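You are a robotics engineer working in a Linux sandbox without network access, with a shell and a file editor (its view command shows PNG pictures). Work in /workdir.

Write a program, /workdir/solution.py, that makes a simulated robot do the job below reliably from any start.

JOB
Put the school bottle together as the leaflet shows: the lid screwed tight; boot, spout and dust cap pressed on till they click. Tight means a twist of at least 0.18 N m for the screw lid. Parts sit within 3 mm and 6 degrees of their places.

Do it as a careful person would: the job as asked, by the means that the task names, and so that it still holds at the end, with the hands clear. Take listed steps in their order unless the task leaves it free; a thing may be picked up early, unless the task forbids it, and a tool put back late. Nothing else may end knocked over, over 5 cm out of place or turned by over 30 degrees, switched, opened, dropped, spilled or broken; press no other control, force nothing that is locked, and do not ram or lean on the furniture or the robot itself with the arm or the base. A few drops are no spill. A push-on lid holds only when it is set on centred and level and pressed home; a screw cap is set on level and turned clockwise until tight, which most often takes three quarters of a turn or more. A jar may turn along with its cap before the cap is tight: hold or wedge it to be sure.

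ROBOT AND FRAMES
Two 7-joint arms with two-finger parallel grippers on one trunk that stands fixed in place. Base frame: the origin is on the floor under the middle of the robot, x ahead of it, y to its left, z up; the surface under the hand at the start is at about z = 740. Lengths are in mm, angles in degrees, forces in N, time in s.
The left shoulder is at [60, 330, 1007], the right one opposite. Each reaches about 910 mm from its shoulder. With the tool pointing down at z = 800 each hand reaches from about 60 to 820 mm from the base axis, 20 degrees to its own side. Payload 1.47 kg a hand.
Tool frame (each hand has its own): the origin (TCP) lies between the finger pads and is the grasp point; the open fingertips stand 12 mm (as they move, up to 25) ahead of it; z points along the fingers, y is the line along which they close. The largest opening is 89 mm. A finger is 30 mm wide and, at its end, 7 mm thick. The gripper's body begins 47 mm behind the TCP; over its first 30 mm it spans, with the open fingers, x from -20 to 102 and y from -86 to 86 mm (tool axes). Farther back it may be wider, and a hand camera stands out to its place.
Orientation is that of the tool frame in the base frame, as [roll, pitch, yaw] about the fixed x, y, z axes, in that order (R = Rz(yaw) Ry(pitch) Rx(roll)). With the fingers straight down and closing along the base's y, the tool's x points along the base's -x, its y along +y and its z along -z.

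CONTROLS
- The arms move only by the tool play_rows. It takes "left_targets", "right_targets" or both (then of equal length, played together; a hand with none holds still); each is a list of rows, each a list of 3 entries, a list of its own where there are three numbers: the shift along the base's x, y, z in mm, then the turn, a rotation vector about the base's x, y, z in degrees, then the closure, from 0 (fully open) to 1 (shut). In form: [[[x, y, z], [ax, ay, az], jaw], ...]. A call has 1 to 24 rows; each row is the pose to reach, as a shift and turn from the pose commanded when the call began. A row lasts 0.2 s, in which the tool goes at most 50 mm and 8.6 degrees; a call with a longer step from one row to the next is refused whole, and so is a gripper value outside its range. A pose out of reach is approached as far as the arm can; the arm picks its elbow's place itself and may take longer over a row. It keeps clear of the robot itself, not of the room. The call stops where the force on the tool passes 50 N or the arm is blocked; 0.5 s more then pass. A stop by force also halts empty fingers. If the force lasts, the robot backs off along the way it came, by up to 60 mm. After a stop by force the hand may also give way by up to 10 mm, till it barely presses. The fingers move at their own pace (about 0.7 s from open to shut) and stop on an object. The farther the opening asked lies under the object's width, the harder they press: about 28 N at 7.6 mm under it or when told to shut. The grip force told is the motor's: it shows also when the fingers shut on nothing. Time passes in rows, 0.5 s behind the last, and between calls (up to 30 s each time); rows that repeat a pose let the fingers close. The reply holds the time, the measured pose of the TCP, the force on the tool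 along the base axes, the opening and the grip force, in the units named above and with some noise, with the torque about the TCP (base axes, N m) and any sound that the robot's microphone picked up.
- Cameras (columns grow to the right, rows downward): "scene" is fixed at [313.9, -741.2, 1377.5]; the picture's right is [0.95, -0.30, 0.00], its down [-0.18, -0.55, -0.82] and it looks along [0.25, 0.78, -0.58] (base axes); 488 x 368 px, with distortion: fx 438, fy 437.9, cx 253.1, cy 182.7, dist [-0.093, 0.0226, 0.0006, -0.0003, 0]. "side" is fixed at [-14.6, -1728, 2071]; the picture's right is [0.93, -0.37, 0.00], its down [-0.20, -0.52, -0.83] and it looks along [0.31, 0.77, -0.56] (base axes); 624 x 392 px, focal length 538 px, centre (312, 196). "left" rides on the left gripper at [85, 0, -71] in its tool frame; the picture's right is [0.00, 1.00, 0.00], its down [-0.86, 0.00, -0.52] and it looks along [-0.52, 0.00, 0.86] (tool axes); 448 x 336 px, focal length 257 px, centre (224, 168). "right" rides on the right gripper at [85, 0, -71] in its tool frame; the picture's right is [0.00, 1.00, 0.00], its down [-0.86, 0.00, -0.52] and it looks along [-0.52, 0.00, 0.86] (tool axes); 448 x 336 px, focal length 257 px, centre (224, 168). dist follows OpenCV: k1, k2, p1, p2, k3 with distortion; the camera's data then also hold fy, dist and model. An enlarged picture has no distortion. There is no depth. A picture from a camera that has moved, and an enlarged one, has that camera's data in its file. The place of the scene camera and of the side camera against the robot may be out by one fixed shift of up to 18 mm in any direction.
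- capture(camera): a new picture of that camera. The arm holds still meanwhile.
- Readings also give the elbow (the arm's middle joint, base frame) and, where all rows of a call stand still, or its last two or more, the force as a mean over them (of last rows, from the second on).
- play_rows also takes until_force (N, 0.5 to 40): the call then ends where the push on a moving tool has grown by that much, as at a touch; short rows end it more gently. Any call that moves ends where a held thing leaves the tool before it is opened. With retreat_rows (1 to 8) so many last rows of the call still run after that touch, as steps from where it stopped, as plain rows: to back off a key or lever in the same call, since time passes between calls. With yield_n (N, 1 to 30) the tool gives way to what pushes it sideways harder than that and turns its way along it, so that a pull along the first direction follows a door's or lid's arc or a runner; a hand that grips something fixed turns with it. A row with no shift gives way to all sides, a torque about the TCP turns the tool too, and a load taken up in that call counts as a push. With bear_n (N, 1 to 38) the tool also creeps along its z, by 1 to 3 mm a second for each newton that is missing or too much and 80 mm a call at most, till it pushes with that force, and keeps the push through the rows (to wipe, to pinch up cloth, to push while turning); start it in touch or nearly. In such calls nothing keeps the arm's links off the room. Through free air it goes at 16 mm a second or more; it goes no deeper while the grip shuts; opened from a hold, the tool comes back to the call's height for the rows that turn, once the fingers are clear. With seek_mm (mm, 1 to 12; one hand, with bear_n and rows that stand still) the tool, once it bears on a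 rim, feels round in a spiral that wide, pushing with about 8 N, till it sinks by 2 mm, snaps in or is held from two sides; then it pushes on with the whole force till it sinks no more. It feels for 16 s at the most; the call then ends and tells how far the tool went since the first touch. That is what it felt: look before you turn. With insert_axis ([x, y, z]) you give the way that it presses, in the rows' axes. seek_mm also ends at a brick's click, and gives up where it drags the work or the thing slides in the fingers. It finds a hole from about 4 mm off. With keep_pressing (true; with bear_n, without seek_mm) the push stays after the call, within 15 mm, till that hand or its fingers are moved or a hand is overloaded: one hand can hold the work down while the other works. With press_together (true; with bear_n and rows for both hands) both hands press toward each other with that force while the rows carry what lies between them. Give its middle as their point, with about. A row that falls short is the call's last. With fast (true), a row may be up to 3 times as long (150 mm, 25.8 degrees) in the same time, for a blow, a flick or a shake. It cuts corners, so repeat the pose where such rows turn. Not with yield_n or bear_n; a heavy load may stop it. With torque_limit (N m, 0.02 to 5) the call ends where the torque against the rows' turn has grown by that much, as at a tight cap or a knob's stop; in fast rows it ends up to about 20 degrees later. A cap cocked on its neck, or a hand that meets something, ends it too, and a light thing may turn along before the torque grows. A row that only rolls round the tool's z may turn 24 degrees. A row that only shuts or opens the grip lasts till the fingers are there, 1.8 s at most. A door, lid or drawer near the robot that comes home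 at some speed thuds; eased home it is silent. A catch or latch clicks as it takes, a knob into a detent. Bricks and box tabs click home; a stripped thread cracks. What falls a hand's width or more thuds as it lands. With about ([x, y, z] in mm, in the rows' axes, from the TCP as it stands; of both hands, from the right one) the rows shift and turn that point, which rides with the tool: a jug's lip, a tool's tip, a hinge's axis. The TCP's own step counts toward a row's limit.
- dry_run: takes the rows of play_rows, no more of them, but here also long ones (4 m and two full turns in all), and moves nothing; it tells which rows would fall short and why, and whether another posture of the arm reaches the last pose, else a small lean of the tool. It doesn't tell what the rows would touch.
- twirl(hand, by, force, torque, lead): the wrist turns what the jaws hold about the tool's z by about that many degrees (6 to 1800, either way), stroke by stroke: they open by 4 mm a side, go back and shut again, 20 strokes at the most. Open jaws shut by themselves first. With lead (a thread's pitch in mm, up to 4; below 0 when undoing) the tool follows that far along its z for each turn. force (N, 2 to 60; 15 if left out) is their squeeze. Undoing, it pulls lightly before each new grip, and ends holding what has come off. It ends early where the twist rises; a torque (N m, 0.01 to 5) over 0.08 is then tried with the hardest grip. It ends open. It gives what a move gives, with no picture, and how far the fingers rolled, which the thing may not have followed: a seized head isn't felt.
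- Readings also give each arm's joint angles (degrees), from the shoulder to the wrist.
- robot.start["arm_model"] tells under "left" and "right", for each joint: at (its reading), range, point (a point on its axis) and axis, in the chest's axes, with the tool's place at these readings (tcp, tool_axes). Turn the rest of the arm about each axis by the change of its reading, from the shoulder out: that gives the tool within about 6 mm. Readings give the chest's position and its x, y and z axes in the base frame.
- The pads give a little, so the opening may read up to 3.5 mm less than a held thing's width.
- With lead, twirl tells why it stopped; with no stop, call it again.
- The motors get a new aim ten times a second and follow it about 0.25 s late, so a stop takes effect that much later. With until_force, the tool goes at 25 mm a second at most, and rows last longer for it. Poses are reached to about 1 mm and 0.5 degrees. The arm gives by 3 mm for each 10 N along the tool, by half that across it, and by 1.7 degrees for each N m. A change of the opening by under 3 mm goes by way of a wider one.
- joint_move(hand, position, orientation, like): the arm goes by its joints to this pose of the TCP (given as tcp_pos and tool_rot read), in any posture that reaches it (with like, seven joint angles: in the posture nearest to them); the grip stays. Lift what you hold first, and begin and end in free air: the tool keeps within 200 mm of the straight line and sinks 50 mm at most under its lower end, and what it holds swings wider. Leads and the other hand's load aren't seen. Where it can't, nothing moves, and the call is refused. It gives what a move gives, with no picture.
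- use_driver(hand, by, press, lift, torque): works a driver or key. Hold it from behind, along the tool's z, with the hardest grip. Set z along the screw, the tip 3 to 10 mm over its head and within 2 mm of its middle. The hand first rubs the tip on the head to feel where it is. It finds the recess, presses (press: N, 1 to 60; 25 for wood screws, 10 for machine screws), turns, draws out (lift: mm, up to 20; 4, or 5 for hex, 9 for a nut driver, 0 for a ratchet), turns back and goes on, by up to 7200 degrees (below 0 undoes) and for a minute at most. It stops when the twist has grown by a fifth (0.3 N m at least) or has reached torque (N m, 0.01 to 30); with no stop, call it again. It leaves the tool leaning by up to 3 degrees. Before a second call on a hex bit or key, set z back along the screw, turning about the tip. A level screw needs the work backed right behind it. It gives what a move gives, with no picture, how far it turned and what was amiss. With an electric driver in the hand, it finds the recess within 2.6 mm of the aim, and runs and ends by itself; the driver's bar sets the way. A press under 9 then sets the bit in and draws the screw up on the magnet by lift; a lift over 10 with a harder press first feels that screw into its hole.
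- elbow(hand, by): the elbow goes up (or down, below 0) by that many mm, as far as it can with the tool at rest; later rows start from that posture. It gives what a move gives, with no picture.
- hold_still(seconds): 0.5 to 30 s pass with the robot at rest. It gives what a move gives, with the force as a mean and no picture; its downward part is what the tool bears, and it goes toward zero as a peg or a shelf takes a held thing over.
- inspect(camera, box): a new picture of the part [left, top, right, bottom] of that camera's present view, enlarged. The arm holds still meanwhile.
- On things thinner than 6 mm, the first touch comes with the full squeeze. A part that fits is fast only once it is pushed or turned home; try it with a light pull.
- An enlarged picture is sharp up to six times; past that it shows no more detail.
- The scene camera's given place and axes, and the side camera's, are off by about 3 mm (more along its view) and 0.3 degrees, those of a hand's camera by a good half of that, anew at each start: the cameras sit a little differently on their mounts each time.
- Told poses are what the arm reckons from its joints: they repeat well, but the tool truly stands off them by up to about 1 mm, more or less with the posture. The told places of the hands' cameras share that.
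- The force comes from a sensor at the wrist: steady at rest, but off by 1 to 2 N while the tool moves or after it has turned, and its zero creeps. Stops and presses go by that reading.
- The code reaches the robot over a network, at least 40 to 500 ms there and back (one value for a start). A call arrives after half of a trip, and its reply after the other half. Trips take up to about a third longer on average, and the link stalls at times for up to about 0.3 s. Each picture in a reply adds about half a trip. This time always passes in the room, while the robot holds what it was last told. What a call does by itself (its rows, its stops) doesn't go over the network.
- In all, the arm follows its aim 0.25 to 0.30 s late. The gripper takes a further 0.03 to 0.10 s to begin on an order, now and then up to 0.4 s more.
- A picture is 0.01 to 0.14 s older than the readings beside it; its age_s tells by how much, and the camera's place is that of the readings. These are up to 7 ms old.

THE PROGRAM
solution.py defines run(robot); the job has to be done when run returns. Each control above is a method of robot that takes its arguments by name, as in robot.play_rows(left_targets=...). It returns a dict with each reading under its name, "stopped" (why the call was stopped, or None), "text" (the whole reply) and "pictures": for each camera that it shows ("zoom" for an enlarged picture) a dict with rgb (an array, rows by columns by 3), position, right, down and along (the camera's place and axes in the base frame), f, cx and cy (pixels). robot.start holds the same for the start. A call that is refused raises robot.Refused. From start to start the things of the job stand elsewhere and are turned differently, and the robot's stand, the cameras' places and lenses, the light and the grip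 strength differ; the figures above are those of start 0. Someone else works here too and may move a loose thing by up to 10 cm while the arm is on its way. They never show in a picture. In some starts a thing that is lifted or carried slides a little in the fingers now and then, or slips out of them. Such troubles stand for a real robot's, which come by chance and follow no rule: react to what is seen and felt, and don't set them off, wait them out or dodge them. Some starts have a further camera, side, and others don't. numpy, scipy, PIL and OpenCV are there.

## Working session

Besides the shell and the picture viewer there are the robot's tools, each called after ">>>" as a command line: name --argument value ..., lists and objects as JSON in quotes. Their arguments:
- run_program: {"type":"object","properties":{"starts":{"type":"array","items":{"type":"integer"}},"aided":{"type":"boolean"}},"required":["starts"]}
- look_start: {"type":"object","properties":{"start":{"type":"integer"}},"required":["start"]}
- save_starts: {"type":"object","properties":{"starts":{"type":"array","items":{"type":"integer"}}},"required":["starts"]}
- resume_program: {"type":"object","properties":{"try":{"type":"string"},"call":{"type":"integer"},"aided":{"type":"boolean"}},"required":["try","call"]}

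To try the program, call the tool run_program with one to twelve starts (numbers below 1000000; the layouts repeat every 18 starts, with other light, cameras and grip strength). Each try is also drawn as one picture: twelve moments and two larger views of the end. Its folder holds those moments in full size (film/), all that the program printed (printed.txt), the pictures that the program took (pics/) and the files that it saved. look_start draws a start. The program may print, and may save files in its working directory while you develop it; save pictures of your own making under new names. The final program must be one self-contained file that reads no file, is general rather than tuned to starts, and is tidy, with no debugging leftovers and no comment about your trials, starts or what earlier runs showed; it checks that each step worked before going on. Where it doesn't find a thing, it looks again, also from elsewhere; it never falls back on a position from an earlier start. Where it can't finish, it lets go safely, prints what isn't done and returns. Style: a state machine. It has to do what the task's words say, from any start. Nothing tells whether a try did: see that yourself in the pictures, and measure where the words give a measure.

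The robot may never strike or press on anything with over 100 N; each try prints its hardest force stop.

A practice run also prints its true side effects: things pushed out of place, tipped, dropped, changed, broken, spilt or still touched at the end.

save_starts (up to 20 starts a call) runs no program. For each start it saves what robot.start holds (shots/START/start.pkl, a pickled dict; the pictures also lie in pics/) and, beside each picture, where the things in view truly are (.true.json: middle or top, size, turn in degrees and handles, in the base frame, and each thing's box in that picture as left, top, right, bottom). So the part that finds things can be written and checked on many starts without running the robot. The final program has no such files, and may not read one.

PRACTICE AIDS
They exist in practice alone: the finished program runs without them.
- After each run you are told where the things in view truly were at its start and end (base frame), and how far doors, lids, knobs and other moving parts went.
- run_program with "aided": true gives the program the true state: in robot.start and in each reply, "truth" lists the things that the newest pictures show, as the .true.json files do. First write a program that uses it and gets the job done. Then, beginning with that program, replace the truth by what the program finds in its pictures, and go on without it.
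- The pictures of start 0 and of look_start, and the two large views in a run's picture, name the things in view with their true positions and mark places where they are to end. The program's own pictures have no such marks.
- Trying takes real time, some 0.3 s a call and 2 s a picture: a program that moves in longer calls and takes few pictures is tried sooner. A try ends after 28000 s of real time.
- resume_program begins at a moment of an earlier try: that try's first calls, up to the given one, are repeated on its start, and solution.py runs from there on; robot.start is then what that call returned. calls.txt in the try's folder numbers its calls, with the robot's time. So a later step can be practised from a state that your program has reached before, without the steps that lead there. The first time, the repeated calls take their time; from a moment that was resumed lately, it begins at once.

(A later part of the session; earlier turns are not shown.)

```bash
cd /workdir; sed -n 330,650p src/70_job.py; cat src/50_scene.py
```

```text
        """A light pull on the gripped part: if it is fast, the one under it is seen to come along."""
        arm, under, gripped = self.arm, self.step.onto, self.arm.aim
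        pose, rises = self.scene.fitted[under], []
        for lift in (6, 0):
            arm.move(gripped.shifted(lift * UP), stride=2)
            fit = fit_outline([arm.look_at(under, pose)], under, lambda values: pose.shifted(values * UP), [5])
            rises.append(fit.values[0])
        return rises[0] - rises[1] > 3

    def check(self):
        """Looks from two places whether the part sits where it belongs."""
        step, scene, part = self.step, self.scene, self.step.part
        shape = SEEN_FROM_ABOVE.get(part, part)
        expected = scene.seated(LID_TIGHT_SEAT if part is LID and self.lid_tight else step.seat)
        views = []
        for aside in (0, 70):
            self.go(self.vantage(max(expected.foot[2] + part.height - scene.stack_top, 0) + 55, aside))
            views.append(self.look_at(shape, expected, margin=14))
        fit = fit_outline(views, shape, loosened(expected, shape.middle), (4, 4, 4, 4, 4, 0.01))
        if fit.quality < 0.7:
            fit = best_fit([fit, fit_askew(views, shape, expected.point(shape.middle + 8), 50)])
        off = fit.pose.point(shape.middle) - expected.point(shape.middle)
        if fit.quality < GOOD_FIT or length(off) > 35:
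            return State.FIND_STACK
        lowest = LID_TIGHT_SEAT - step.seat if part is LID and not self.lid_tight else 0
        lined_up = length(off[:2]) < 8 and fit.pose.tilt < 5.5
        in_place = lined_up and lowest - 5 < off[2] < 2.8
        sits = self.link.clicked if step.clicks else in_place or self.lid_tight
        if not sits:
            print(f"CHECK: the {part.name} is loose, {off[2]:.1f} mm above its place, tilted by {fit.pose.tilt:.0f}")
            scene.note_part(part, fit.pose)
            return State.PRESS if step.clicks and lined_up and off[2] < 6 and not self.pressed else State.PLAN
        scene.move_site(fit.pose.point(shape.middle))
        scene.fitted[part] = scene.seated(expected.foot[2] - TABLE_Z, fit.pose.loop)
        return State.PLAN if part is LID and not (self.lid_tight and in_place) else self.advance()

    def advance(self):
        self.finished += 1
        self.link.clicked = self.pressed = False
        return State.PLAN if self.finished < len(STEPS) else State.FINISH

    # ------------------------------------------------------------ screwing the lid

    def steady(self):
        """One hand takes the bottle from the side, so that it cannot turn along with the lid."""
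        self.take_bottle(choose_hold(self.scene, self.arms.values()))
        self.arm = self.other(self.holder)
        return State.SCREW

    def take_bottle(self, choice):
        arm, expected = self.take_turn(choice.arm), self.scene.fitted[BOTTLE]
        self.park(arm)
        arm.open(FULL_OPENING)
        arm.travel(choice.tool.backed(1.5 * STANDOFF), self.scene.ceiling)
        if length(self.measure(BODY, expected, least=0.3).foot - expected.foot) > 8:
            raise Setback("the bottle is not seen where it was")
        self.holder = arm
        arm.move(choice.tool, stride=5, until_force=8)
        arm.settle(choice.tool)
        arm.open(0)
        if not arm.grips(STEP_OF[BOTTLE].width):
            raise Setback("the hand has not got the bottle")

    def screw(self):
        """Screws the lid tight; one that has come tight above its seat is undone for a new try."""
        arm, scene, step = self.arm, self.scene, self.step
        grip = choose_turning(scene, arm).tool
        arm.open(step.opening)
        arm.travel(arm.eased(grip.backed(STANDOFF)), scene.ceiling + 40)
        pose = self.measure(LID, scene.fitted[LID])
        grip = grip.shifted(at_height(pose.foot - scene.site, 0))
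        scene.move_site(pose.foot)
        arm.move(grip.backed(45))
        arm.move(grip, stride=5, until_force=8)
        arm.settle(grip)
        if self.lid_tight:
            self.lid_tight = False
            arm.twirl(by=-540, force=40, lead=-THREAD_PITCH)
        else:
            self.tighten()
        arm.release(step.opening, STANDOFF)
        self.let_bottle_go()
        del scene.fitted[LID]
        return State.CHECK

    def tighten(self):
        for _ in range(3):
            if self.arm.twirl(by=720, torque=TIGHTENING_TORQUE, lead=THREAD_PITCH):
                break
        torque = self.try_lid()
        if torque < PROOF_TORQUE:
            raise Setback(f"the lid bears only {torque:.2f} N m")
        print(f"The lid bears {torque:.2f} N m.")
        self.lid_tight = True

    def try_lid(self):
        """The twist that the lid bears when it is turned on by a few degrees."""
        arm = self.arm
        unloaded, torque = arm.reading("ft_torque")[2], 0.0
        arm.open(0)
        for _ in range(8):
            if torque > PROOF_TORQUE or not arm.grips(STEP_OF[LID].width):
                break
            arm.move(Tool(arm.aim.position, turned(-0.7 * UP) @ arm.aim.rotation))
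            torque = arm.reading("ft_torque")[2] - unloaded
        return torque

    def let_bottle_go(self):
        holder = self.holder
        self.park(self.other(holder))
        self.arm, self.holder = holder, None
        holder.release(FULL_OPENING, 1.5 * STANDOFF)

    # ------------------------------------------------------------ when something has gone wrong

    def recover(self):
        """Gets the hands clear, with the part if they still have it."""
        arm, scene, part = self.arm, self.scene, STEPS[self.finished].part
        arm.aim = arm.tool
        if arm.has_load and not self.link.clicked:
            return State.RESCUE if arm.slipped else self.recover_load()
        self.free_hands()
        self.errand = None
        self.take_turn(self.arm)
        scene.fitted.pop(part, None)
        return State.CHECK if scene.fitted and part not in scene.loose else State.FIND_STACK

    def recover_load(self):
        arm = self.arm
        self.jams += 1
        arm.follow(self.scene.low_route(arm, arm.aim)[:1])
        self.take_turn(arm)
        self.measure_load()
        return State.CARRY if self.jams < MOST_JAMS else State.PUT_DOWN

    def rescue(self):
        """A part that the fingers have caught again is barely held. The tall bottle is stood up right there."""
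        arm, part = self.arm, self.step.part
        arm.held_width, self.jams = arm.opening, MOST_JAMS
        self.measure_hanging_load()
        top = arm.load.point(part.height)
        spot = self.scene.free_spot(top, part.radius + 18)
        if part is not BOTTLE or arm.load.tilt > 30 or length((spot - top)[:2]) > 30:
            return State.PUT_DOWN
        resting = arm.tool.holding(arm.in_hand, Pose(spot, UP))
        arm.move(Tool(at_height(resting.position, arm.tool.position[2] + 4), resting.rotation), stride=5)
        return self.leave_on_table(resting)

    def measure_hanging_load(self):
        """Finds how a part hangs that has slid down the fingers; if that doesn't show, it counts as hanging lowest."""
        arm, part = self.arm, self.step.part
        tips_at = dot(fingertip(arm.opening) * UP - arm.in_hand.foot, arm.in_hand.axis)
        arm.in_hand = arm.in_hand.shifted((tips_at - part.height - 5) * arm.in_hand.axis)
        view = arm.look_at(part, arm.load, at_load=True)
        hung = loosened(arm.load, part.height, arm.tool.rotation)
        starts = [hung(np.array([0, 0, -rise, about_x, about_y, 0]))
                  for rise, about_x, about_y in itertools.product((8, 24), (-12, 0, 12), (-12, 0, 12))]
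        fits = [fit_outline([view], part, loosened(start, part.height), (8, 8, 10, 10, 10, 10)) for start in starts]
        covers = [np.sum((view.patches(part) - 0.4) * silhouette(view, part, fit.pose)) for fit in fits]
        fit = fits[np.argmax(covers)]  # by area, as the edges of a print would mislead
        if max(covers) > 0 and fit.quality > 0.2:
            arm.in_hand = arm.tool.relative(fit.pose)

    def free_hands(self):
        arm = self.arm
        low = arm.tool.position[2] < self.scene.ceiling + 60
        with suppress(OutOfReach):
            arm.release(max(arm.opening, self.step.opening), STANDOFF if low and arm is not self.holder else 0)
        if self.holder:
            self.let_bottle_go()

    def find_stack(self):
        """Finds the stack again; the part in work may be on it, in the hand or lying about."""
        arm, scene, old = self.arm, self.scene, self.scene.site
        found = self.search_stack() if scene.fitted else old
        if found is None:
            return State.PUT_DOWN if arm.held else State.SURVEY
        scene.move_site(found)
        if arm.held:
            return State.CARRY
        return State.CHECK if self.step.part not in scene.loose and length(scene.site - old) > 5 else State.SURVEY

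    def search_stack(self):
        scene, step = self.scene, self.step
        parts = scene.fitted if self.arm.held else {**scene.fitted, step.part: scene.seated(step.seat)}
        for point in at_height(scene.site, scene.stack_top) + 50 * bearing(np.array([60, 180, 300])):
            self.go(choose_vantage(scene, self.arm, point, 150, -90).tool)
            view = self.arm.look()
            for part, pose in reversed(parts.items()):
                shape = SEEN_FROM_ASIDE.get(part, part)
                fit = self.spot(view, shape, ((0, shape.lowest(pose) - TABLE_Z),))
                if fit and fit.quality > (FAIR_FIT if shape is BODY else GOOD_FIT):
                    return fit.pose.foot
        print("FIND_STACK: the parts that are put together are not seen standing")
        return None

    def put_down(self):
        """Lays the held part on a free spot, from where it can be taken anew."""
        arm, scene = self.arm, self.scene
        resting = choose_resting(scene, arm, choose_site(scene, self.arms.values(), arm.held)).tool
        arm.follow(scene.low_route(arm, resting.shifted(20 * UP)))
        return self.leave_on_table(resting)

    def leave_on_table(self, resting):
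        arm = self.arm
        self.lower(resting, 1.5, overshoot=35)
        self.scene.note_part(arm.held, resting.carried(arm.in_hand))
        arm.release(arm.opening + FINGER_ROOM, STANDOFF)
        self.errand = None
        return State.PLAN

    def make_room(self):
        self.errand, self.pressed = choose_errand(self.scene, list(self.arms.values()), STEPS[self.finished]), False
        return State.PLAN if self.errand else State.MOVE_STACK

    def move_stack(self):
        """Takes the stack to a better place, as it stands in the way or out of reach."""
        scene, arms = self.scene, self.arms.values()
        shift = choose_site(scene, arms, BOOT) - scene.site
        if length(shift) < 15:
            return State.SHOVE
        if BOTTLE not in scene.fitted:
            scene.fitted, self.finished = {}, 0
            return State.SURVEY
        self.take_bottle(choose_slide(scene, arms, shift))
        for leg in (4 * UP, shift, -4 * UP):
            self.holder.move(self.holder.aim.shifted(leg), stride=5, until_force=15)
        scene.move_site(scene.site + shift)
        self.let_bottle_go()
        return State.PLAN

    def shove(self):
        """Gently pushes a part away from something that it lies against."""
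        scene, part = self.scene, self.step.part
        if part not in scene.loose:
            raise Setback("there is no better place for the bottle")
        choices = [choose_shove(scene, arm, self.step) for arm in self.arms.values()]
        choice = best_of(choices, f"to push the {part.name}")
        arm, stroke = self.take_turn(choice.arm), shove_of(choice.tool)
        scene.shoves.append(stroke)
        arm.open(0)
        arm.travel(arm.eased(choice.tool.backed(STANDOFF)), scene.ceiling)
        for goal in (choice.tool, choice.tool.shifted(stroke)):
            arm.move(goal, stride=4, until_force=5)
        arm.move(arm.eased(arm.aim.backed(STANDOFF)), stride=15)
        return State.SURVEY

    def give_up(self):
        self.arm.aim = self.arm.tool
        if self.arm.has_load:
            self.put_down()
        return State.LET_GO

    def let_go(self):
        """Frees the hands; a part for which no spot was found is first lowered onto what is under it."""
        arm = self.arm
        if arm.has_load:
            drop = arm.held.lowest(arm.load) - TABLE_Z
            with suppress(Setback):
                arm.move(arm.tool.shifted(-drop * UP), stride=5, until_force=4)
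        self.free_hands()
        return State.FINISH

    def finish(self):
        for arm in (self.arm, self.other(self.arm)):
            self.park(arm)
        return State.END

    # ------------------------------------------------------------ getting about

    def other(self, arm):
        return self.arms["right" if arm.side == "left" else "left"]

    def park(self, arm):
        place = np.array([300.0, 470.0 * arm.sign, 1080.0])
        yaw = heading(place - arm.shoulder) + np.clip(arm.twist, -100, 100)
        goal = Tool(place, turned(yaw * UP) @ TOOL_DOWN)
        try:
            if length(arm.tool.position - place) > 60:
                arm.travel(goal, self.scene.ceiling)
        except OutOfReach:
            with suppress(OutOfReach):
                arm.move(Tool(at_height(arm.tool.position, STATION_HEIGHT), arm.tool.rotation))
            if arm.tool.position[2] < self.scene.ceiling + 90:
                raise
            arm.unwind(goal)
        if arm.wound_up:
            with suppress(Setback):
                arm.unwind(goal)

    def take_turn(self, arm):
        """Only one arm is over the table at a time."""
        self.park(self.other(arm))
        if arm.wound_up:
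            self.park(arm)
        self.arm = arm
        return arm

    def vantage(self, distance, aside):
        top = at_height(self.scene.site, self.scene.stack_top)
        return best_of([choose_vantage(self.scene, self.arm, top, distance, aside)], "to look at the stack").tool

    def go(self, goal):
        """Moves the hand: straight where that is short and clear, else over the top."""
        arm = self.arm
        path = arm.route(arm.tool, goal, stride=15)
        if length(goal.position - arm.tool.position) < 170 \
                and self.scene.clearance(path, arm.boxes, self.scene.obstacles()).min() > 12:
            arm.move(goal)
            arm.raise_elbow()
        else:
            arm.travel(goal, self.scene.ceiling)


def run(robot):
    Job(robot).run()
# ---------------------------------------------------------------- what stands where

LOOP_REACH = 55.0
STANDOFF = 70.0  # the hand lines up this far from a grip and goes straight in from there
MAP = np.moveaxis(np.mgrid[260:900:5, -460:465:5, TABLE_Z:TABLE_Z + 1], 0, -1)[:, :, 0]


def clouds(shape, pose):
    """Points on each convex piece of a part."""
    found = []
    for piece in shape.pieces + shape.bare:
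        radii, heights = np.transpose(piece)
        levels = np.linspace(heights[0], heights[-1], int(np.ptp(heights) / 10) + 2)
        rings = zip(np.interp(levels, heights, radii), levels)
        found.append(circles(rings, pose, int(radii.max()) + 2).reshape(-1, 3))
    if pose.loop is not None:
        grid = np.mgrid[27:LOOP_REACH + 1:7, -14:15:7, 0:9:8].reshape(3, -1).T
        found.append(pose.foot + grid @ [pose.loop, np.cross(pose.axis, pose.loop), pose.axis])
    return found


def surface(shape, pose):
    return np.vstack(clouds(shape, pose))


def on_peg(pose):
    return pose is not None and abs(pose.foot[2] - TABLE_Z - ON_PEG) < 8


class Scene:
    def __init__(self):
        self.loose = {}  # the parts that lie about, with their poses
        self.fitted = {}  # the parts of the stack, from the boot up
        self.site = None  # where the stack's axis meets the table
        self.shoves = []  # the strokes with which parts have been pushed
        self.stand = np.zeros((0, 3))
        self.seen_as_table = np.zeros(MAP.shape[:2], bool)
        self.wall_foot, self.wall_normal = np.array([900.0, 0, TABLE_Z]), np.array([-1.0, 0, 0])

    def note_table(self, view):
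        """Maps the bare table; where it ends at the back, the leaflet leans away from the robot."""
        pixels = view.project(MAP)
        red, blue, light = (sample(view.logs[..., k], pixels) - view.tint[k] for k in range(3))
        bare = (np.hypot(red, blue) < 0.09) & (light > -0.7) & view.shows(pixels)
        self.seen_as_table |= ndimage.binary_opening(bare, np.ones((4, 4)))
        middle = np.abs(MAP[0, :, 1]) <= 130
        ys, ends = MAP[0, middle, 1], np.max(MAP[:, middle, 0] * self.seen_as_table[:, middle], axis=0)
        usual = np.abs(ends - np.sort(ends)[len(ends) // 2]) < 30
        if usual.sum() > 20:
            slope, foot = np.polyfit(ys[usual], ends[usual], 1)
            self.wall_foot, self.wall_normal = np.array([foot, 0, TABLE_Z]), unit([-1, slope, 0.4])

    def table_margin(self, points):
        """How far the points lie inside the table's edge; below 0 they lie outside."""
        table = ndimage.binary_fill_holes(ndimage.binary_closing(np.pad(self.seen_as_table, 12), np.ones((9, 9))))
        depth = ndimage.distance_transform_edt(table) - ndimage.distance_transform_edt(~table)
        return 5 * sample(depth, ((np.atleast_2d(points) - MAP[0, 0]) / 5 + 12)[:, 1::-1])

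    def note_part(self, shape, pose):
        """The rings on their pegs also tell where the drying stand's plate and post are."""
        before, self.loose[shape] = self.loose.get(shape), pose
        if shape is SEAL and on_peg(before) and on_peg(pose):
            self.stand = self.stand + pose.foot - before.foot
        rings = [self.loose[ring].foot for ring in (RING, SEAL) if on_peg(self.loose.get(ring))]
        if len(rings) == 2 and abs(length(rings[1] - rings[0]) - 76) < 10:
            ahead, origin = bearing(heading(rings[1] - rings[0])), at_height(rings[1], TABLE_Z)
            plate = np.mgrid[-110:101:10, -35:36:10, 8:9].reshape(3, -1).T @ [ahead, np.cross(UP, ahead), UP]
            post = circles([(11, z) for z in range(10, 61, 10)], Pose(80 * ahead, UP), 10)
            peg = circles([(19, 28)], Pose(-76 * ahead, UP), 16)
            self.stand = origin + np.vstack([plate, post.reshape(-1, 3), peg[0]])

    def could_be_at(self, shape, spot, beyond_edge):
        on_stand = len(self.stand) and length(self.stand[:, :2] - spot[:2]).min() < 8
        in_front = dot(spot - self.wall_foot, self.wall_normal) > 0
        return in_front and self.table_margin(spot)[0] > -beyond_edge and not (shape is SPOUT and on_stand)

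    def room(self, spots, *but):
        """How much bare table there is all round each spot."""
        return np.minimum(KDTree(self.obstacles(*but)[:, :2]).query(spots[:, :2])[0], self.table_margin(spots))

    def free_spot(self, point, radius):
        """The spot with that much room that is nearest to a point."""
        spots = MAP.reshape(-1, 3)
        return spots[np.argmin(length((spots - point)[:, :2]) + IMPOSSIBLE * (self.room(spots) < radius))]

    def move_site(self, point):
        shift = at_height(point, TABLE_Z) - self.site
        self.site = self.site + shift
        self.fitted = {shape: pose.shifted(shift) for shape, pose in self.fitted.items()}

    def seated(self, height, loop=None):
        return Pose(self.site + height * UP, UP, loop)

    @property
    def stack_top(self):
        return max([TABLE_Z] + [pose.foot[2] + shape.height for shape, pose in self.fitted.items()])

    def obstacles(self, *but):
        parts = {**self.loose, **self.fitted}
        return np.vstack([self.stand] + [surface(shape, pose) for shape, pose in parts.items() if shape not in but])

    @property
    def ceiling(self):
        return np.max(self.obstacles()[:, 2], initial=TABLE_Z + 60)

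    def low_route(self, arm, goal):
        """Waypoints that keep a load no higher than the things under it ask, so that it has not far to fall."""
        path, obstacles = self.bowed(arm, arm.route(arm.aim, goal, stride=25)), self.obstacles()
        floor = min(arm.aim.position[2], goal.position[2])
        levels = np.full(len(path.position), floor)
        for level in np.arange(floor, self.ceiling + 200, 8):
            tools = Tool(path.position * [1, 1, 0] + level * UP, path.rotation)
            tight = self.clearance(tools, arm.boxes, obstacles) < 16
            if not tight.any():
                break
            levels[tight] = level + 8
        levels = ndimage.maximum_filter1d(np.r_[floor, levels], 3)
        return [arm.eased(Tool(at_height(tool.position, level), tool.rotation))
                for tool, level in zip([arm.aim, *path], levels)] + [goal]

    def bowed(self, arm, path):
        """The path, bent sideways so that the load passes over bare table as much as it can."""
        share = np.linspace(0, 1, len(path.position) + 1)[1:]
        bow = np.outer(np.sin(np.pi * share), np.cross(UP, path.position[-1] - arm.aim.position))
        things = KDTree(self.obstacles()[:, :2])

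        def risk(tools):
            spots = tools.outward(arm.in_hand.point([arm.held.middle]))[:, 0]
            over_things = things.query(spots[:, :2])[0] < arm.held.radius + 5
            risks = 1 + 6 * over_things + 6 * (self.table_margin(spots) < 45) + strain(arm.shoulder, tools) / 20
            return np.sum(risks * length(np.diff(tools.position, axis=0, prepend=[arm.aim.position])[:, :2]))

        return min((path.shifted(depth * bow) for depth in np.linspace(-0.6, 0.6, 13)), key=risk)

    def clearance(self, tools, boxes, obstacles):
        """The least gap between the boxes and the obstacles, the table or the leaflet, for an array of poses."""
        points = tools.outward(corners(boxes).reshape(-1, 3))
        over_table = points[..., 2] - TABLE_Z
        over_table[:, :16] = 30 * (over_table[:, :16] + 1)  # the fingertips may come right down to it
        gap = np.minimum(over_table, dot(points - self.wall_foot, self.wall_normal)).min(axis=1)
        local = tools.inward(obstacles).astype(np.float32)
        for low, high in np.swapaxes(boxes, 1, 2).astype(np.float32):
            outside = np.maximum(np.maximum(low - local, local - high), 0)
            gap = np.minimum(gap, np.sqrt(np.einsum("npk,npk->np", outside, outside).min(axis=1, initial=1e6)))
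        return gap
```

```bash
cd /workdir; ls runs | tail -8; ls runs/053_start215 runs/053_start215/film; cat dev/x7.py; tail -60 runs/053_start215/printed.txt | cut -c1-220; cat src/30_hand.py
```

```text
050_start219
050_start220
050_start221
050_start222
050_start223
051_start215
052_start217
053_start215
runs/053_start215:
calls.txt
film
film.png
fits.pkl
log.txt
pics
printed.txt
solution.py

runs/053_start215/film:
00_542s.png
01_572s.png
02_604s.png
03_639s.png
04_676s.png
05_715s.png
06_756s.png
07_797s.png
08_841s.png
09_888s.png
10_935s.png
11_940s.png
# dev: resume with the stack partly built; state from the truth
_init7 = Job.__init__
def _i7(self, robot):
    _init7(self, robot)
    n, site, loop, ring, seal = _CASE
    s = self.scene; self.finished = n; s.site = np.array([*site, 740.]); self._until = n + 1
    for st in STEPS[:n]: s.fitted[st.part] = s.seated(st.seat, bearing(float(loop)) if st.part is RING else None)
    sp = np.array([*seal, 740 + ON_PEG]); rp = sp + 76 * unit(np.array([*ring, sp[2]]) - sp)
    s.note_part(RING, Pose(rp, UP)); s.note_part(SEAL, Pose(sp, UP)); s.loose.clear()
    for a in self.arms.values(): a.calibrated = n >= 7
Job.__init__ = _i7
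_adv7 = Job.advance
def _a7(self):
    s = _adv7(self)
    return State.FINISH if self.finished >= self._until else s
Job.advance = _a7
PLAN: no hand finds room or reach for the straw x6; SHOVE: no hand finds room or reach to push the straw x2; Not done: straw, sealing ring, lid, spout, dust cap.
# ---------------------------------------------------------------- the hand and the arm's reach

IMPOSSIBLE = 1000.0  # the cost of a pose that will not do
FULL_OPENING = 88.8
UPPER_ARM, FOREARM, FOREARM_KINK = 297.7, 351.2, 12.75
WRIST_OFFSET, WRIST_TO_TCP = 76.0, 247.0
CAMERA_PLACE = np.array([85.0, 0.0, -71.0])
CAMERA_AXES = np.array([[0.0, -0.8555, -0.5178], [1.0, 0.0, 0.0], [0.0, -0.5178, 0.8555]])
CAMERA_FOCAL, CAMERA_SIZE = 257.0, np.array([448, 336])


def fingertip(opening):
    """How far the fingertips stand ahead of the TCP; they swing on links as they close."""
    return 12.3 + 55 * (np.cos(np.arcsin(opening / 110 - 0.155)) - 0.76)


def hand_boxes(opening):
    """Boxes in the tool frame that hold the hand, the two fingertips first: box by axis by (low, high)."""
    half, tip = opening / 2, fingertip(opening)
    finger = [((-15, 15), (half, half + 8), (tip - 18, tip)),
              ((-16, 16), (half, half + 14), (tip - 42, tip - 18)),
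              ((-16, 16), (half - 4, half + 26), (tip - 58, tip - 42)),
              ((-18, 18), (0, half + 43), (-90, tip - 58))]
    fingers = [box for x, y, z in finger for box in ((x, y, z), (x, (-y[1], -y[0]), z))]
    body = [((-25, 25), (-56, 56), (-90, -47)), ((-39, 39), (-56, 56), (-150, -90)),
            ((-63, -30), (-23, 23), (-137, -85)), ((-48, 48), (-48, 48), (-295, -150))]
    camera = [((68, 113), (-16, 16), (-103, -62)), ((30, 90), (-7, 7), (-150, -85))]
    return np.array(fingers + body + camera, float)


def corners(boxes):
    return np.array([list(itertools.product(*box)) for box in boxes])


@dataclass(frozen=True)
class Tool:
    """A pose of a tool frame, or a whole array of them."""
    position: np.ndarray
    rotation: np.ndarray

    def __getitem__(self, index):
        return Tool(self.position[index], self.rotation[index])

    @property
    def x(self):
        return self.rotation[..., 0]

    @property
    def z(self):
        return self.rotation[..., 2]

    def shifted(self, shift):
        return Tool(self.position + shift, self.rotation)

    def outward(self, points):
        """Points of the tool frame in the base frame."""
        return points @ np.swapaxes(self.rotation, -1, -2) + self.position[..., None, :]

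    def inward(self, points):
        return (points - self.position[..., None, :]) @ self.rotation

    def carried(self, pose):
        """A part's pose in the base frame, from its pose in the tool frame."""
        return pose.moved(self.rotation, self.position)

    def relative(self, pose):
        return pose.moved(self.rotation.T, -self.rotation.T @ self.position)

    def backed(self, distance):
        return self.shifted(-distance * self.z)

    def holding(self, in_hand, pose):
        """The nearest pose of the tool that has a part, held as in_hand, at that pose."""
        rotation = turned(swing(self.rotation @ in_hand.axis, pose.axis)) @ self.rotation
        return Tool(pose.foot - rotation @ in_hand.foot, rotation)


def posture(shoulder, tool):
    """The arm with its elbow up: the reach it has to spare, the wrist's bend and the last joint's twist."""
    forearm = unit(tool.position - WRIST_TO_TCP * tool.z - shoulder)
    for _ in range(6):
        offset = unit(rejected(forearm, tool.z))
        wrist = tool.position - WRIST_TO_TCP * tool.z - WRIST_OFFSET * offset - shoulder
        far = length(wrist)
        at_wrist = np.arccos(np.clip((FOREARM ** 2 + far ** 2 - UPPER_ARM ** 2) / (2 * FOREARM * far), -1, 1))
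        slope = np.arcsin(wrist[..., 2] / far) - at_wrist - np.radians(FOREARM_KINK)
        forearm = bearing(heading(wrist)) * np.cos(slope)[..., None] + UP * np.sin(slope)[..., None]
    twist = np.degrees(np.arctan2(dot(np.cross(tool.x, offset), tool.z), dot(tool.x, offset)))
    return UPPER_ARM + FOREARM - far, angle_between(forearm, tool.z), twist


def shortfall(value, easy, least):
    """A cost: nothing from easy upward, 4 at the least that will do, and prohibitive below that."""
    return 4 * (np.maximum(easy - value, 0) / (easy - least)) ** 2 + IMPOSSIBLE * (value < least)


def strain(shoulder, tool):
    spare, bend, twist = posture(shoulder, tool)
    wrist = tool.position - WRIST_TO_TCP * tool.z
    on_own_side = np.sign(shoulder[1]) * wrist[..., 1]
    off_trunk = np.maximum(wrist[..., 0], on_own_side + 50)
    off_shoulder = length((tool.backed(100).position - shoulder)[..., :2])
    return (shortfall(spare, 40, 8) + shortfall(bend, 45, 22) + shortfall(-np.abs(twist), -135, -166)
            + shortfall(off_trunk, 300, 210) + shortfall(off_shoulder, 230, 200) + shortfall(on_own_side, -200, -270))


def path_between(start, end, extra_turns=0, stride=40.0):
    """Poses at even steps: the tool's z swings the short way while the tool rolls about it."""
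    sway = swing(start.z, end.z)
    roll = rotvec_of((turned(sway) @ start.rotation).T @ end.rotation)[2] + 360 * extra_turns
    count = int(max(length(end.position - start.position) / stride, np.hypot(length(sway), roll) / 8)) + 1
    share = np.arange(1, count + 1)[:, None] / count
    return Tool(start.position + share * (end.position - start.position),
                turned(share * sway) @ start.rotation @ turned(share * roll * UP))
```

View /workdir/runs/053_start215/film.png

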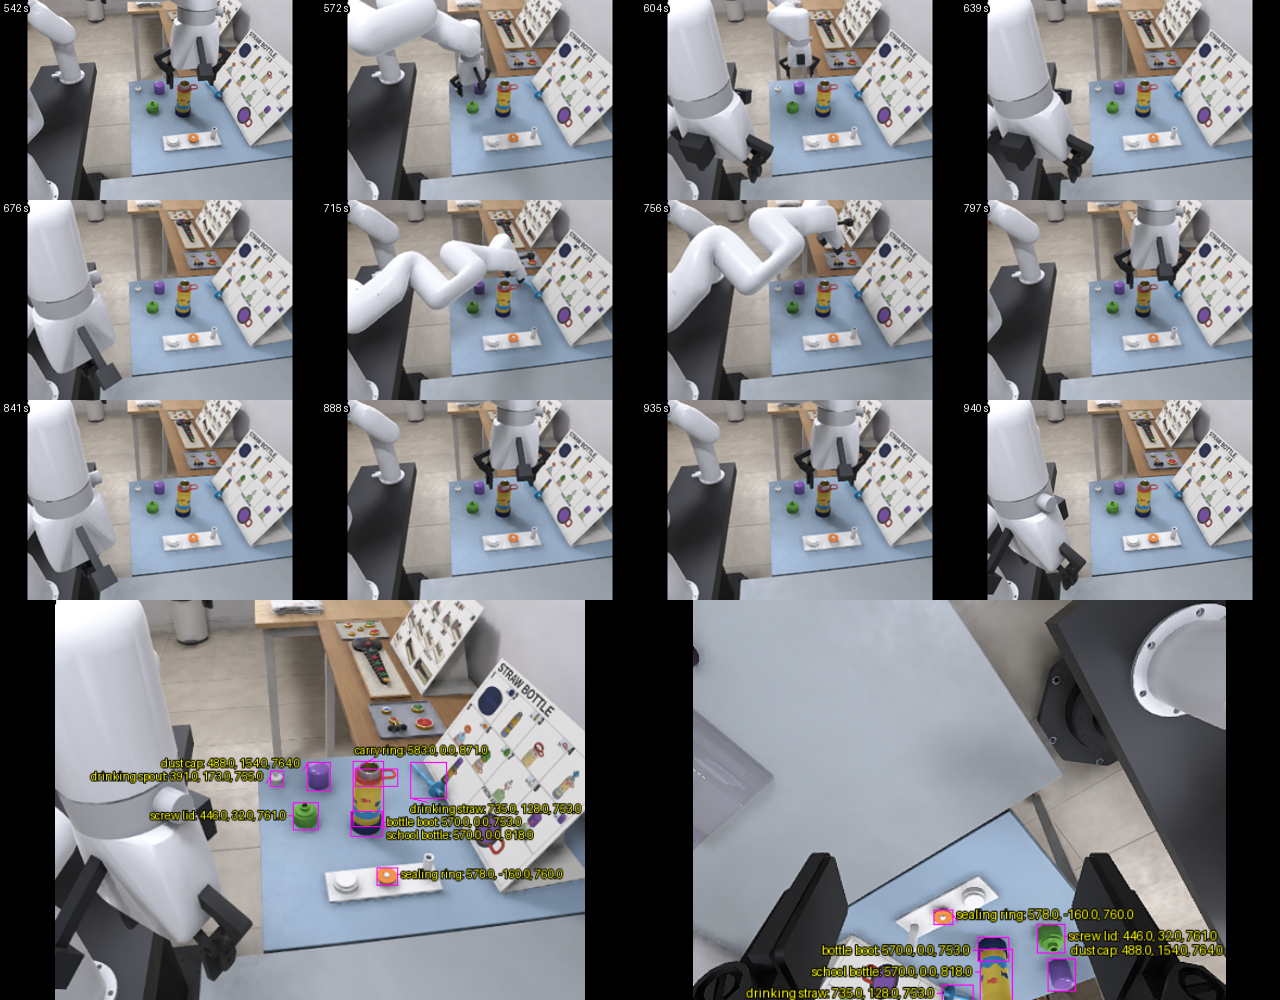

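```bash
cd /workdir; head -c 6000 runs/053_start215/log.txt; cat dev/harness.py | head -80
```

```text
SURVEY straw left #0 t542.6
    #1 t545.4 r play_8 [299.9, -470.4, 1079.5] [-179.8, 0.1, -126.7] w 88.8 g 0.1 F [-0.4, -0.3, -0.4] Tz 0.01 q [-42, -39, 8, 132, 5, 87, 90]
    #2 t546.5 l play_1 [299.7, 470.1, 1080.5] [-179.8, -0.3, 130.3] w 88.3 g 0.0 F [0.1, 0.1, -0.1] Tz 0.0 q [-28, -39, 0, 131, 0, 87, 100]
    #3 t549.9 l play_9 [520.3, 230.3, 1099.5] [179.8, 0.4, 89.8] w 88.3 g 0.0 F [0.4, 0.3, -0.2] Tz -0.01 q [-11, -1, 23, 96, 0, 84, 101]
    #4 settled by 0.9
  fit0 #6 straw q0.94 n255 at [734.1 126.5 752.4] tilt 84.3 d [ 1.1 -0.7 -1.   1.3  0.2  0.6] err [-0.9 -1.5 -0.6] true tilt 83
  fit1 #7 lid q0.60 n171 at [448.4  33.1 760.5] tilt 0.0 d [ 0.6 -1.8 -0.   0.  -0.  -0. ] err [ 2.4  1.1 -0.5] true tilt 0
  fit2 #7 lid q0.39 n212 at [453.4  37.9 766.2] tilt 91.4 d [ 0.7 -3.   0.2  0.9  1.1 -6.6] err [7.4 5.9 5.2] true tilt 0
  fit3 #7 lid q0.39 n214 at [445.4  40.1 766.2] tilt 91.7 d [-0.7 -2.   0.3  0.4 -1.6  8.2] err [-0.6  8.1  5.2] true tilt 0
  fit4 #7 lid q0.28 n207 at [453.8  45.  761.7] tilt 141.2 d [ 2.3  0.2  0.1 -0.5 -0.2 -2.7] err [ 7.8 13.   0.7] true tilt 0
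  fit5 #7 lid q0.64 n176 at [448.8  38.3 761.7] tilt 140.5 d [-1.3 -0.8  0.1 -0.5  0.1 -0. ] err [2.8 6.3 0.7] true tilt 0
  fit6 #7 lid q0.39 n170 at [451.6  42.3 760.5] tilt 180.0 d [ 0.2 -2.9 -0.  -0.  -0.   0. ] err [ 5.6 10.3 -0.5] true tilt 0
  fit7 #8 spout q0.92 n140 at [394.  173.2 755.5] tilt 0.0 d [ 0.8  0.1 -0.  -0.  -0.   0. ] err [3.  0.2 0.5] true tilt 0
  fit8 #8 spout q0.35 n161 at [398.8 181.5 754.3] tilt 89.4 d [  1.2  -0.5   0.1   0.6  -0.3 -11.5] err [ 7.8  8.5 -0.7] true tilt 0
  fit9 #8 spout q0.40 n157 at [388.4 174.1 754.1] tilt 90.2 d [ 0.2 -0.2 -0.1  0.  -0.2 -1.8] err [-2.6  1.1 -0.9] true tilt 0
  fit10 #8 spout q0.42 n152 at [396.9 168.5 751.1] tilt 117.8 d [ 0.4  0.4 -0.3 -0.2 -0.1  0.3] err [ 5.9 -4.5 -3.9] true tilt 0
  fit11 #8 spout q0.65 n137 at [391.6 171.1 750.8] tilt 120.0 d [ 1.6  1.2 -0.5  1.2 -1.7  2.8] err [ 0.6 -1.9 -4.2] true tilt 0
  fit12 #8 spout q0.50 n136 at [399.4 178.4 755.5] tilt 180.0 d [ 1.2  0.2 -0.   0.   0.   0. ] err [8.4 5.4 0.5] true tilt 0
  fit13 #9 dust cap q0.60 n235 at [489.8 154.5 763.8] tilt 0.0 d [-0.2  1.4 -0.  -0.   0.  -0. ] err [ 1.8  0.5 -0.2] true tilt 0
  fit14 #9 dust cap q0.24 n222 at [489.4 155.2 764.8] tilt 88.1 d [  1.    1.6  -0.2  -1.9  -0.2 -11.7] err [1.4 1.2 0.8] true tilt 0
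  fit15 #9 dust cap q0.26 n220 at [490.6 154.8 764.8] tilt 88.6 d [ 0.5  1.2 -0.2 -1.3  0.5  2. ] err [2.6 0.8 0.8] true tilt 0
  fit16 #9 dust cap q0.45 n210 at [490.6 155.3 763.8] tilt 180.0 d [ 0.4 -1.4 -0.   0.   0.  -0. ] err [ 2.6  1.3 -0.2] true tilt 0
    #10 t557.9 l play_9 [298.5, 469.5, 1080.2] [-179.8, -0.3, 130.5] w 88.3 g 0.1 F [-0.2, 0.1, -0.2] Tz 0.0 q [-29, -39, 0, 132, 0, 87, 100]
    #11 t559.0 r play_1 [300.0, -470.1, 1079.9] [-179.8, 0.0, -126.7] w 88.8 g 0.1 F [-0.6, -0.3, -0.2] Tz 0.02 q [-42, -39, 8, 132, 5, 87, 90]
    #12 t561.5 r play_8 [520.2, -269.5, 1100.3] [179.9, 0.3, -89.9] w 88.8 g 0.0 F [-0.1, -0.6, 0.1] Tz 0.01 q [-28, -2, 34, 97, 1, 84, 95]
  fit17 #15 sealing ring q0.96 n113 at [ 576.8 -158.5  759.6] tilt 0.0 d [-0.1 -0.9 -0.  -0.   0.   0. ] err [-1.2  1.5 -0.4] true tilt 0
  fit18 #15 sealing ring q0.52 n114 at [ 578.4 -150.3  742.3] tilt 0.0 d [-0.8  1.   0.   0.   0.   0. ] err [  0.4   9.7 -17.7] true tilt 0
CALIBRATE straw right #15 t562.8
    #16 t567.1 r play_10 [434.3, 70.6, 929.9] [179.6, -0.1, -70.0] w 88.8 g 0.1 F [-0.6, -0.7, 0.7] Tz 0.0 q [4, 24, 50, 100, -20, 64, 130]
    #19 t570.5 r play_3 [444.6, 42.5, 840.2] [179.6, -0.1, -69.9] w 88.8 g 0.0 F [-0.9, -1.1, 1.2] Tz 0.0 q [2, 29, 46, 109, -26, 52, 132]
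    #20 t572.0 r elbow0 [445.2, 42.0, 841.0] [179.6, 0.0, -70.0] w 88.8 g 0.1 F [-0.7, -0.3, 0.7] Tz 0.0 q [27, 22, 17, 110, -8, 48, 120] !! right hand out of reach, approached as far as the arm can: row 1
    #23 t575.3 r play_3 [445.1, 41.7, 923.1] [179.7, -0.1, -70.0] w 88.8 g 0.0 F [-0.5, -0.6, 0.7] Tz -0.01 q [26, 15, 19, 105, -5, 60, 118]
    #24 t579.0 r play_14 [440.6, 26.3, 922.6] [-179.6, 0.1, 40.2] w 88.8 g 0.1 F [-0.5, -0.7, 1.0] Tz 0.0 q [14, 14, 30, 109, -7, 59, 8]
    #25 t580.5 r play_3 [440.9, 26.6, 839.3] [-179.6, 0.2, 40.0] w 88.8 g 0.1 F [-0.3, -0.7, 1.5] Tz 0.01 q [16, 21, 28, 114, -12, 47, 12]
    #28 t586.1 r play_15 [458.4, 29.6, 840.0] [-179.9, 0.1, 160.4] w 88.8 g 0.1 F [0.2, -0.4, -1.0] Tz 0.02 q [0, 29, 46, 109, -27, 52, -99]
    #29 t587.6 r elbow0 [457.5, 30.1, 840.1] [-179.8, 0.0, 160.2] w 88.8 g 0.0 F [-0.2, -0.3, -1.5] Tz 0.01 q [20, 23, 23, 110, -12, 48, -109] !! right hand out of reach, approached as far as the arm can: row 1
    #32 t591.3 r play_4 [429.5, 39.5, 975.6] [-179.9, 0.1, 160.2] w 88.8 g 0.1 F [-0.3, -0.2, -1.4] Tz 0.02 q [19, 10, 27, 103, -5, 67, -111]
    #33 settled by 0.5
  fit19 #34 lid q0.92 n840 at [445.7  31.8 760.5] tilt 0.0 d [-2.7 -1.3  0.  -0.  -0.   0.  -0.6 -0.7 -1.5  0.   0.2 -0.3] err [-0.3 -0.2 -0.5] true tilt 0
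    #35 t596.9 r play_14 [300.0, -469.9, 1080.8] [179.8, -0.2, 69.4] w 88.8 g 0.0 F [-0.6, -0.7, 1.2] Tz 0.01 q [-13, -40, -10, 132, -6, 87, -91]
    #36 t600.3 l play_11 [489.1, 113.2, 934.0] [179.9, -0.2, 90.0] w 88.3 g 0.0 F [0.2, 0.5, -0.3] Tz -0.02 q [-8, 4, 36, 117, -3, 58, 119]
    #37 settled by 1.0
    #39 t604.3 l play_3 [490.8, 144.2, 844.1] [179.8, -0.2, 89.6] w 88.3 g 0.1 F [0.2, 0.3, -0.2] Tz -0.02 q [-8, 11, 32, 126, -9, 43, 119]
    #42 t609.9 l play_14 [480.7, 157.2, 843.7] [-179.8, 0.0, -20.2] w 88.3 g 0.0 F [0.6, 0.6, -0.5] Tz -0.02 q [-23, 11, 46, 129, -11, 43, 11]
    #45 t615.4 l play_15 [498.6, 160.2, 843.8] [179.8, 0.1, -140.4] w 88.3 g 0.1 F [0.0, 0.4, -0.2] Tz 0.0 q [-39, 21, 63, 125, -26, 47, -99]
    #46 t617.0 l elbow0 [498.5, 161.2, 843.6] [179.8, 0.0, -140.2] w 88.3 g 0.0 F [0.2, 0.5, -0.4] Tz -0.01 q [-9, 11, 31, 126, -9, 44, -112] !! left hand out of reach, approached as far as the arm can: row 1
    #47 settled by 0.8
    #49 t620.4 l play_4 [473.6, 140.6, 978.7] [179.9, 0.1, -140.2] w 88.3 g 0.0 F [-0

# ======== development harness
import pickle as _pk, time as _tm, traceback as _tb
np.set_printoptions(precision=1, suppress=True, linewidth=220)
_LOG = []; _FITS = []; _T = {}; _N = [0, 0]; _SEEN = {}
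_NAMES = {'boot': 'bottle boot', 'lid': 'screw lid', 'spout': 'drinking spout', 'straw': 'drinking straw', 'bottle': 'school bottle', "bottle's mouth": 'school bottle', "straw's flange": 'drinking straw', "bottle's body": 'school bottle'}
def _log(*a): _LOG.append(' '.join(str(x) for x in a))
_call0 = Link.call
def _call(self, control, **kw):
    b = dict(self.readings); r = _call0(self, control, **kw); _N[0] += 1
    if control == 'hold_still':
        d = max(np.abs(wrap(np.subtract(r[k], b[k]))).max() for k in ('left_tcp_pos', 'right_tcp_pos', 'left_tool_rot', 'right_tool_rot'))
        if d > 0.45: _log(f"    #{_N[0]} settled by {d:.1f}")
        return r
    if control in ('capture', 'inspect'):
        _N[1] += 1
        for p in r['pictures'].values(): p['n'] = _N[0]
        for t in r.get('truth', ()):
            if 'centre' not in t: continue
            _T[t['name']] = t
        return r
    side = kw.get('hand') or ('left' if 'left_targets' in kw else 'right')
    extra = [x[:200] for x in r['text'].split('\n') if not x.startswith(('left_', 'left j', 'right_', 'right j', 'chest', 'clock'))]
    _log(f"    #{_N[0]} t{r['clock']} {side[0]} {control[:5]}{len(kw.get(side + '_targets', ()))}", r[side + '_tcp_pos'], r[side + '_tool_rot'], 'w', r[side + '_width'], 'g', r[side + '_grip_force'], 'F', r[side + '_contact_force'], 'Tz', r[side + '_ft_torque'][2], 'q', [int(q) for q in r[side + '_joint angles']], *(['!!'] + extra if extra else []))
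    return r
Link.call = _call
_view0 = View.__init__
def _view(self, picture, *a):
    _view0(self, picture, *a); self.picture = picture
View.__init__ = _view
_fit0 = fit_outline
def fit_outline(views, shape, pose_of, spreads, *a, **kw):
    f = _fit0(views, shape, pose_of, spreads, *a, **kw); t = _T.get(_NAMES.get(shape.name, shape.name)); err = ''
    if t:
        full = {BODY: BOTTLE, MOUTH: BOTTLE, FLANGE: STRAW}.get(shape, shape); c = np.array(t['centre'])
        if shape is RING: c = c - 14 * bearing(t['yaw'])
        err = f"err {f.pose.point(full.middle) - c} true tilt {t['tilt']}"
    _log(f"  fit{len(_FITS)} #{_N[0]} {shape.name} q{f.quality:.2f} n{f.count} at {f.pose.point(shape.middle)} tilt {f.pose.tilt:.1f} d {f.values}", err)
    _FITS.append(([(v.picture, v.tint, v.position, v.axes, np.packbits(v.hidden)) for v in views], shape.name, vars(pose_of(np.zeros(len(spreads)))), vars(f.pose), spreads, f.quality, t))
    return f
def _wrap(name):
    f0 = getattr(Job, name)
    def f(self):
        _log(name.upper(), STEPS[min(self.finished, 7)].part.name, self.arm.side, f"#{_N[0]} t{self.link.readings['clock']}")
        return f0(self)
    setattr(Job, name, f)
for _s in State:
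    if _s is not State.END: _wrap(_s.name.lower())
_print = print; _OUT = []
def print(*a): _OUT.append(' '.join(str(x) for x in a)); _log('PRINT', *a)
def _finish():
    import collections
    _print('; '.join(f"{k[:90]}{' x%d' % n if n > 1 else ''}" for k, n in collections.Counter(_OUT).items()))
    open('log.txt', 'w').write('\n'.join(_LOG) + '\n'); _pk.dump(_FITS, open('fits.pkl', 'wb'))
def run(robot):
    try: Job(robot).run()
    except Exception: _log(_tb.format_exc()); _print(_tb.format_exc()[-250:])
    _finish()
```

```bash
cd /workdir; cat tools/S.py; cat tools/F.py | head -30; cat tools/build.sh; ls runs/053_start215/pics | head -8; cat tools/t16.py | head -50
```

```text
import glob,sys,types
_src=''.join(open(f).read() for f in sorted(glob.glob('/workdir/src/*.py')))
open('/tmp/sol_mod.py','w').write(_src);sys.path.insert(0,'/tmp')
from sol_mod import *
import sol_mod as M
import pickle,time,json
from PIL import Image
np.set_printoptions(precision=2,suppress=True,linewidth=200)
SH={'bottle boot':BOOT,'carry ring':RING,'sealing ring':SEAL,'screw lid':LID,'drinking spout':SPOUT,'dust cap':CAP,'drinking straw':STRAW,'school bottle':BOTTLE}
def overlay(view,shape,pose,like=False,text=''):
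    im=view.rgb.astype(np.uint8).copy()
    if like: im=np.repeat((view.likeness(shape.colour)*255).astype(np.uint8)[...,None],3,2)
    if pose is not None:
        pts,n=outline(view,shape,pose)
        if len(pts):
            px=view.project(pts);off,ok=find_edges(view,shape.colour,px,n,3)
            for p,o,k in zip(px,off,ok): cv2.circle(im,tuple(int(round(x)) for x in p),1,(0,255,0) if k and abs(o)<1.6 else (255,0,0),-1)
    cv2.putText(im,text,(3,14),0,.5,(255,0,0),1)
    return im
def sheet(ims,cols=4,scale=1.,out='/workdir/view/a.png'):
    h=max(i.shape[0] for i in ims);w=max(i.shape[1] for i in ims);rows=-(-len(ims)//cols)
    M_=np.zeros((h*rows,w*cols,3),np.uint8)
    for k,i in enumerate(ims): M_[k//cols*h:k//cols*h+i.shape[0],k%cols*w:k%cols*w+i.shape[1]]=i
    Image.fromarray(M_).resize((int(w*cols*scale),int(h*rows*scale)),Image.LANCZOS).save(out)
from S import *
ALL={s.name:s for s in (BOOT,BOTTLE,RING,STRAW,SEAL,LID,SPOUT,CAP,MOUTH,FLANGE,BODY)}
_C={}
def load(run,i):
    if run not in _C: _C[run]=pickle.load(open(glob.glob(f'/workdir/runs/{run}/fits.pkl')[0],'rb'))
    vs,name,p0,p1,spreads,q,t=_C[run][i]
    views=[]
    for pic,tint,pos,axes,hid in vs:
        v=View(pic,tint);v.position=pos;v.axes=axes;v.hidden=np.unpackbits(hid)[:v.hidden.size].reshape(v.hidden.shape);views.append(v)
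    return views,ALL[name],Pose(**p0),Pose(**p1),spreads,q,t
if __name__=='__main__':
    ims=[];like='-l' in sys.argv
    for a in sys.argv[1:]:
        if a[0]=='-':continue
        run,idx=a.split(':');n,s=run.split('_');run=f'{int(n):03d}_start{s}'
        for i in idx.split(','):
            views,sh,p0,p1,sp,q,t=load(run,int(i))
            for v in views:
                im=overlay(v,sh,p1,text=f'{a.split(":")[0]}:{i} {sh.name} q{q:.2f}')
                for p in v.project(outline(v,sh,p0)[0])[::3]: cv2.circle(im,tuple(int(x) for x in p),1,(255,255,255),-1)
                ims.append(im)
                if like: ims.append(overlay(v,sh,None,like=True))
    sheet(ims,cols=min(len(ims),3 if len(ims) in (3,5,6,9) and not like else 4),scale=1 if len(ims)<4 else .75)
#!/bin/bash
cd /workdir; if [ "$1" = final ]; then cat src/*.py > solution.py; else cat src/*.py dev/harness.py $@ > solution.py; fi; python3 -c "import ast;ast.parse(open('solution.py').read())" && wc -l solution.py
415_zoom.json
415_zoom.png
420_left.json
420_left.png
421_zoom.json
421_zoom.png
422_zoom.json
422_zoom.png
from F import *
import re,collections
from multiprocessing import Pool
def one(run):
    out=[];state=None;seen=set()
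    for l in open(f'/workdir/runs/{run}/log.txt'):
        if l[0].isupper() and not l.startswith('PRINT'): state=l.split()[0]; side=l.split()[-3]
        m=re.match(r'  fit(\d+) #(\d+) (.*) q(\S+) ',l)
        if not m or state not in ('APPROACH','GRASP','CARRY') or (state,m[3]) in seen or float(m[4])<.4: continue
        seen.add((state,m[3]))
        vs,sh,p0,p1,sp,q,t=load(run,int(m[1]))
        if p0.tilt>1 or not t: continue
        f=fit_outline(vs,sh,loosened(p0,sh.middle),sp[:2]+(2,)+sp[3:])
        c=np.array(t['centre'])-(14*bearing(t['yaw']) if sh is RING else 0); u=unit(rejected(-vs[0].axes[:,2],UP))
        out.append((run,side,state,m[3],q,f.quality,f.values[2],(p1.foot-c)@u,(f.pose.foot-c)@u))
    return out
runs=[f.split('/')[-2] for f in sorted(glob.glob('/workdir/runs/0*/log.txt')) if int(f.split('/')[-2][:3]) in (20,28,34)]
R=sum(Pool(4).map(one,runs),[]); G=collections.defaultdict(list)
for r in R: G[r[3],r[2]].append(r[4:])
for k,v in sorted(G.items()):
    v=np.array(v); print(k,len(v),'qmin',v[:,:2].min(0),'q',v[:,:2].mean(0),'dz/old/new mean',v[:,2:].mean(0),'sd',v[:,2:].std(0))
for run in runs[-12:]: print(run,' '.join(f"{r[1][0]}{r[3][:3]}{r[6]:.1f}" for r in R if r[0]==run and r[2]=='GRASP'))
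```

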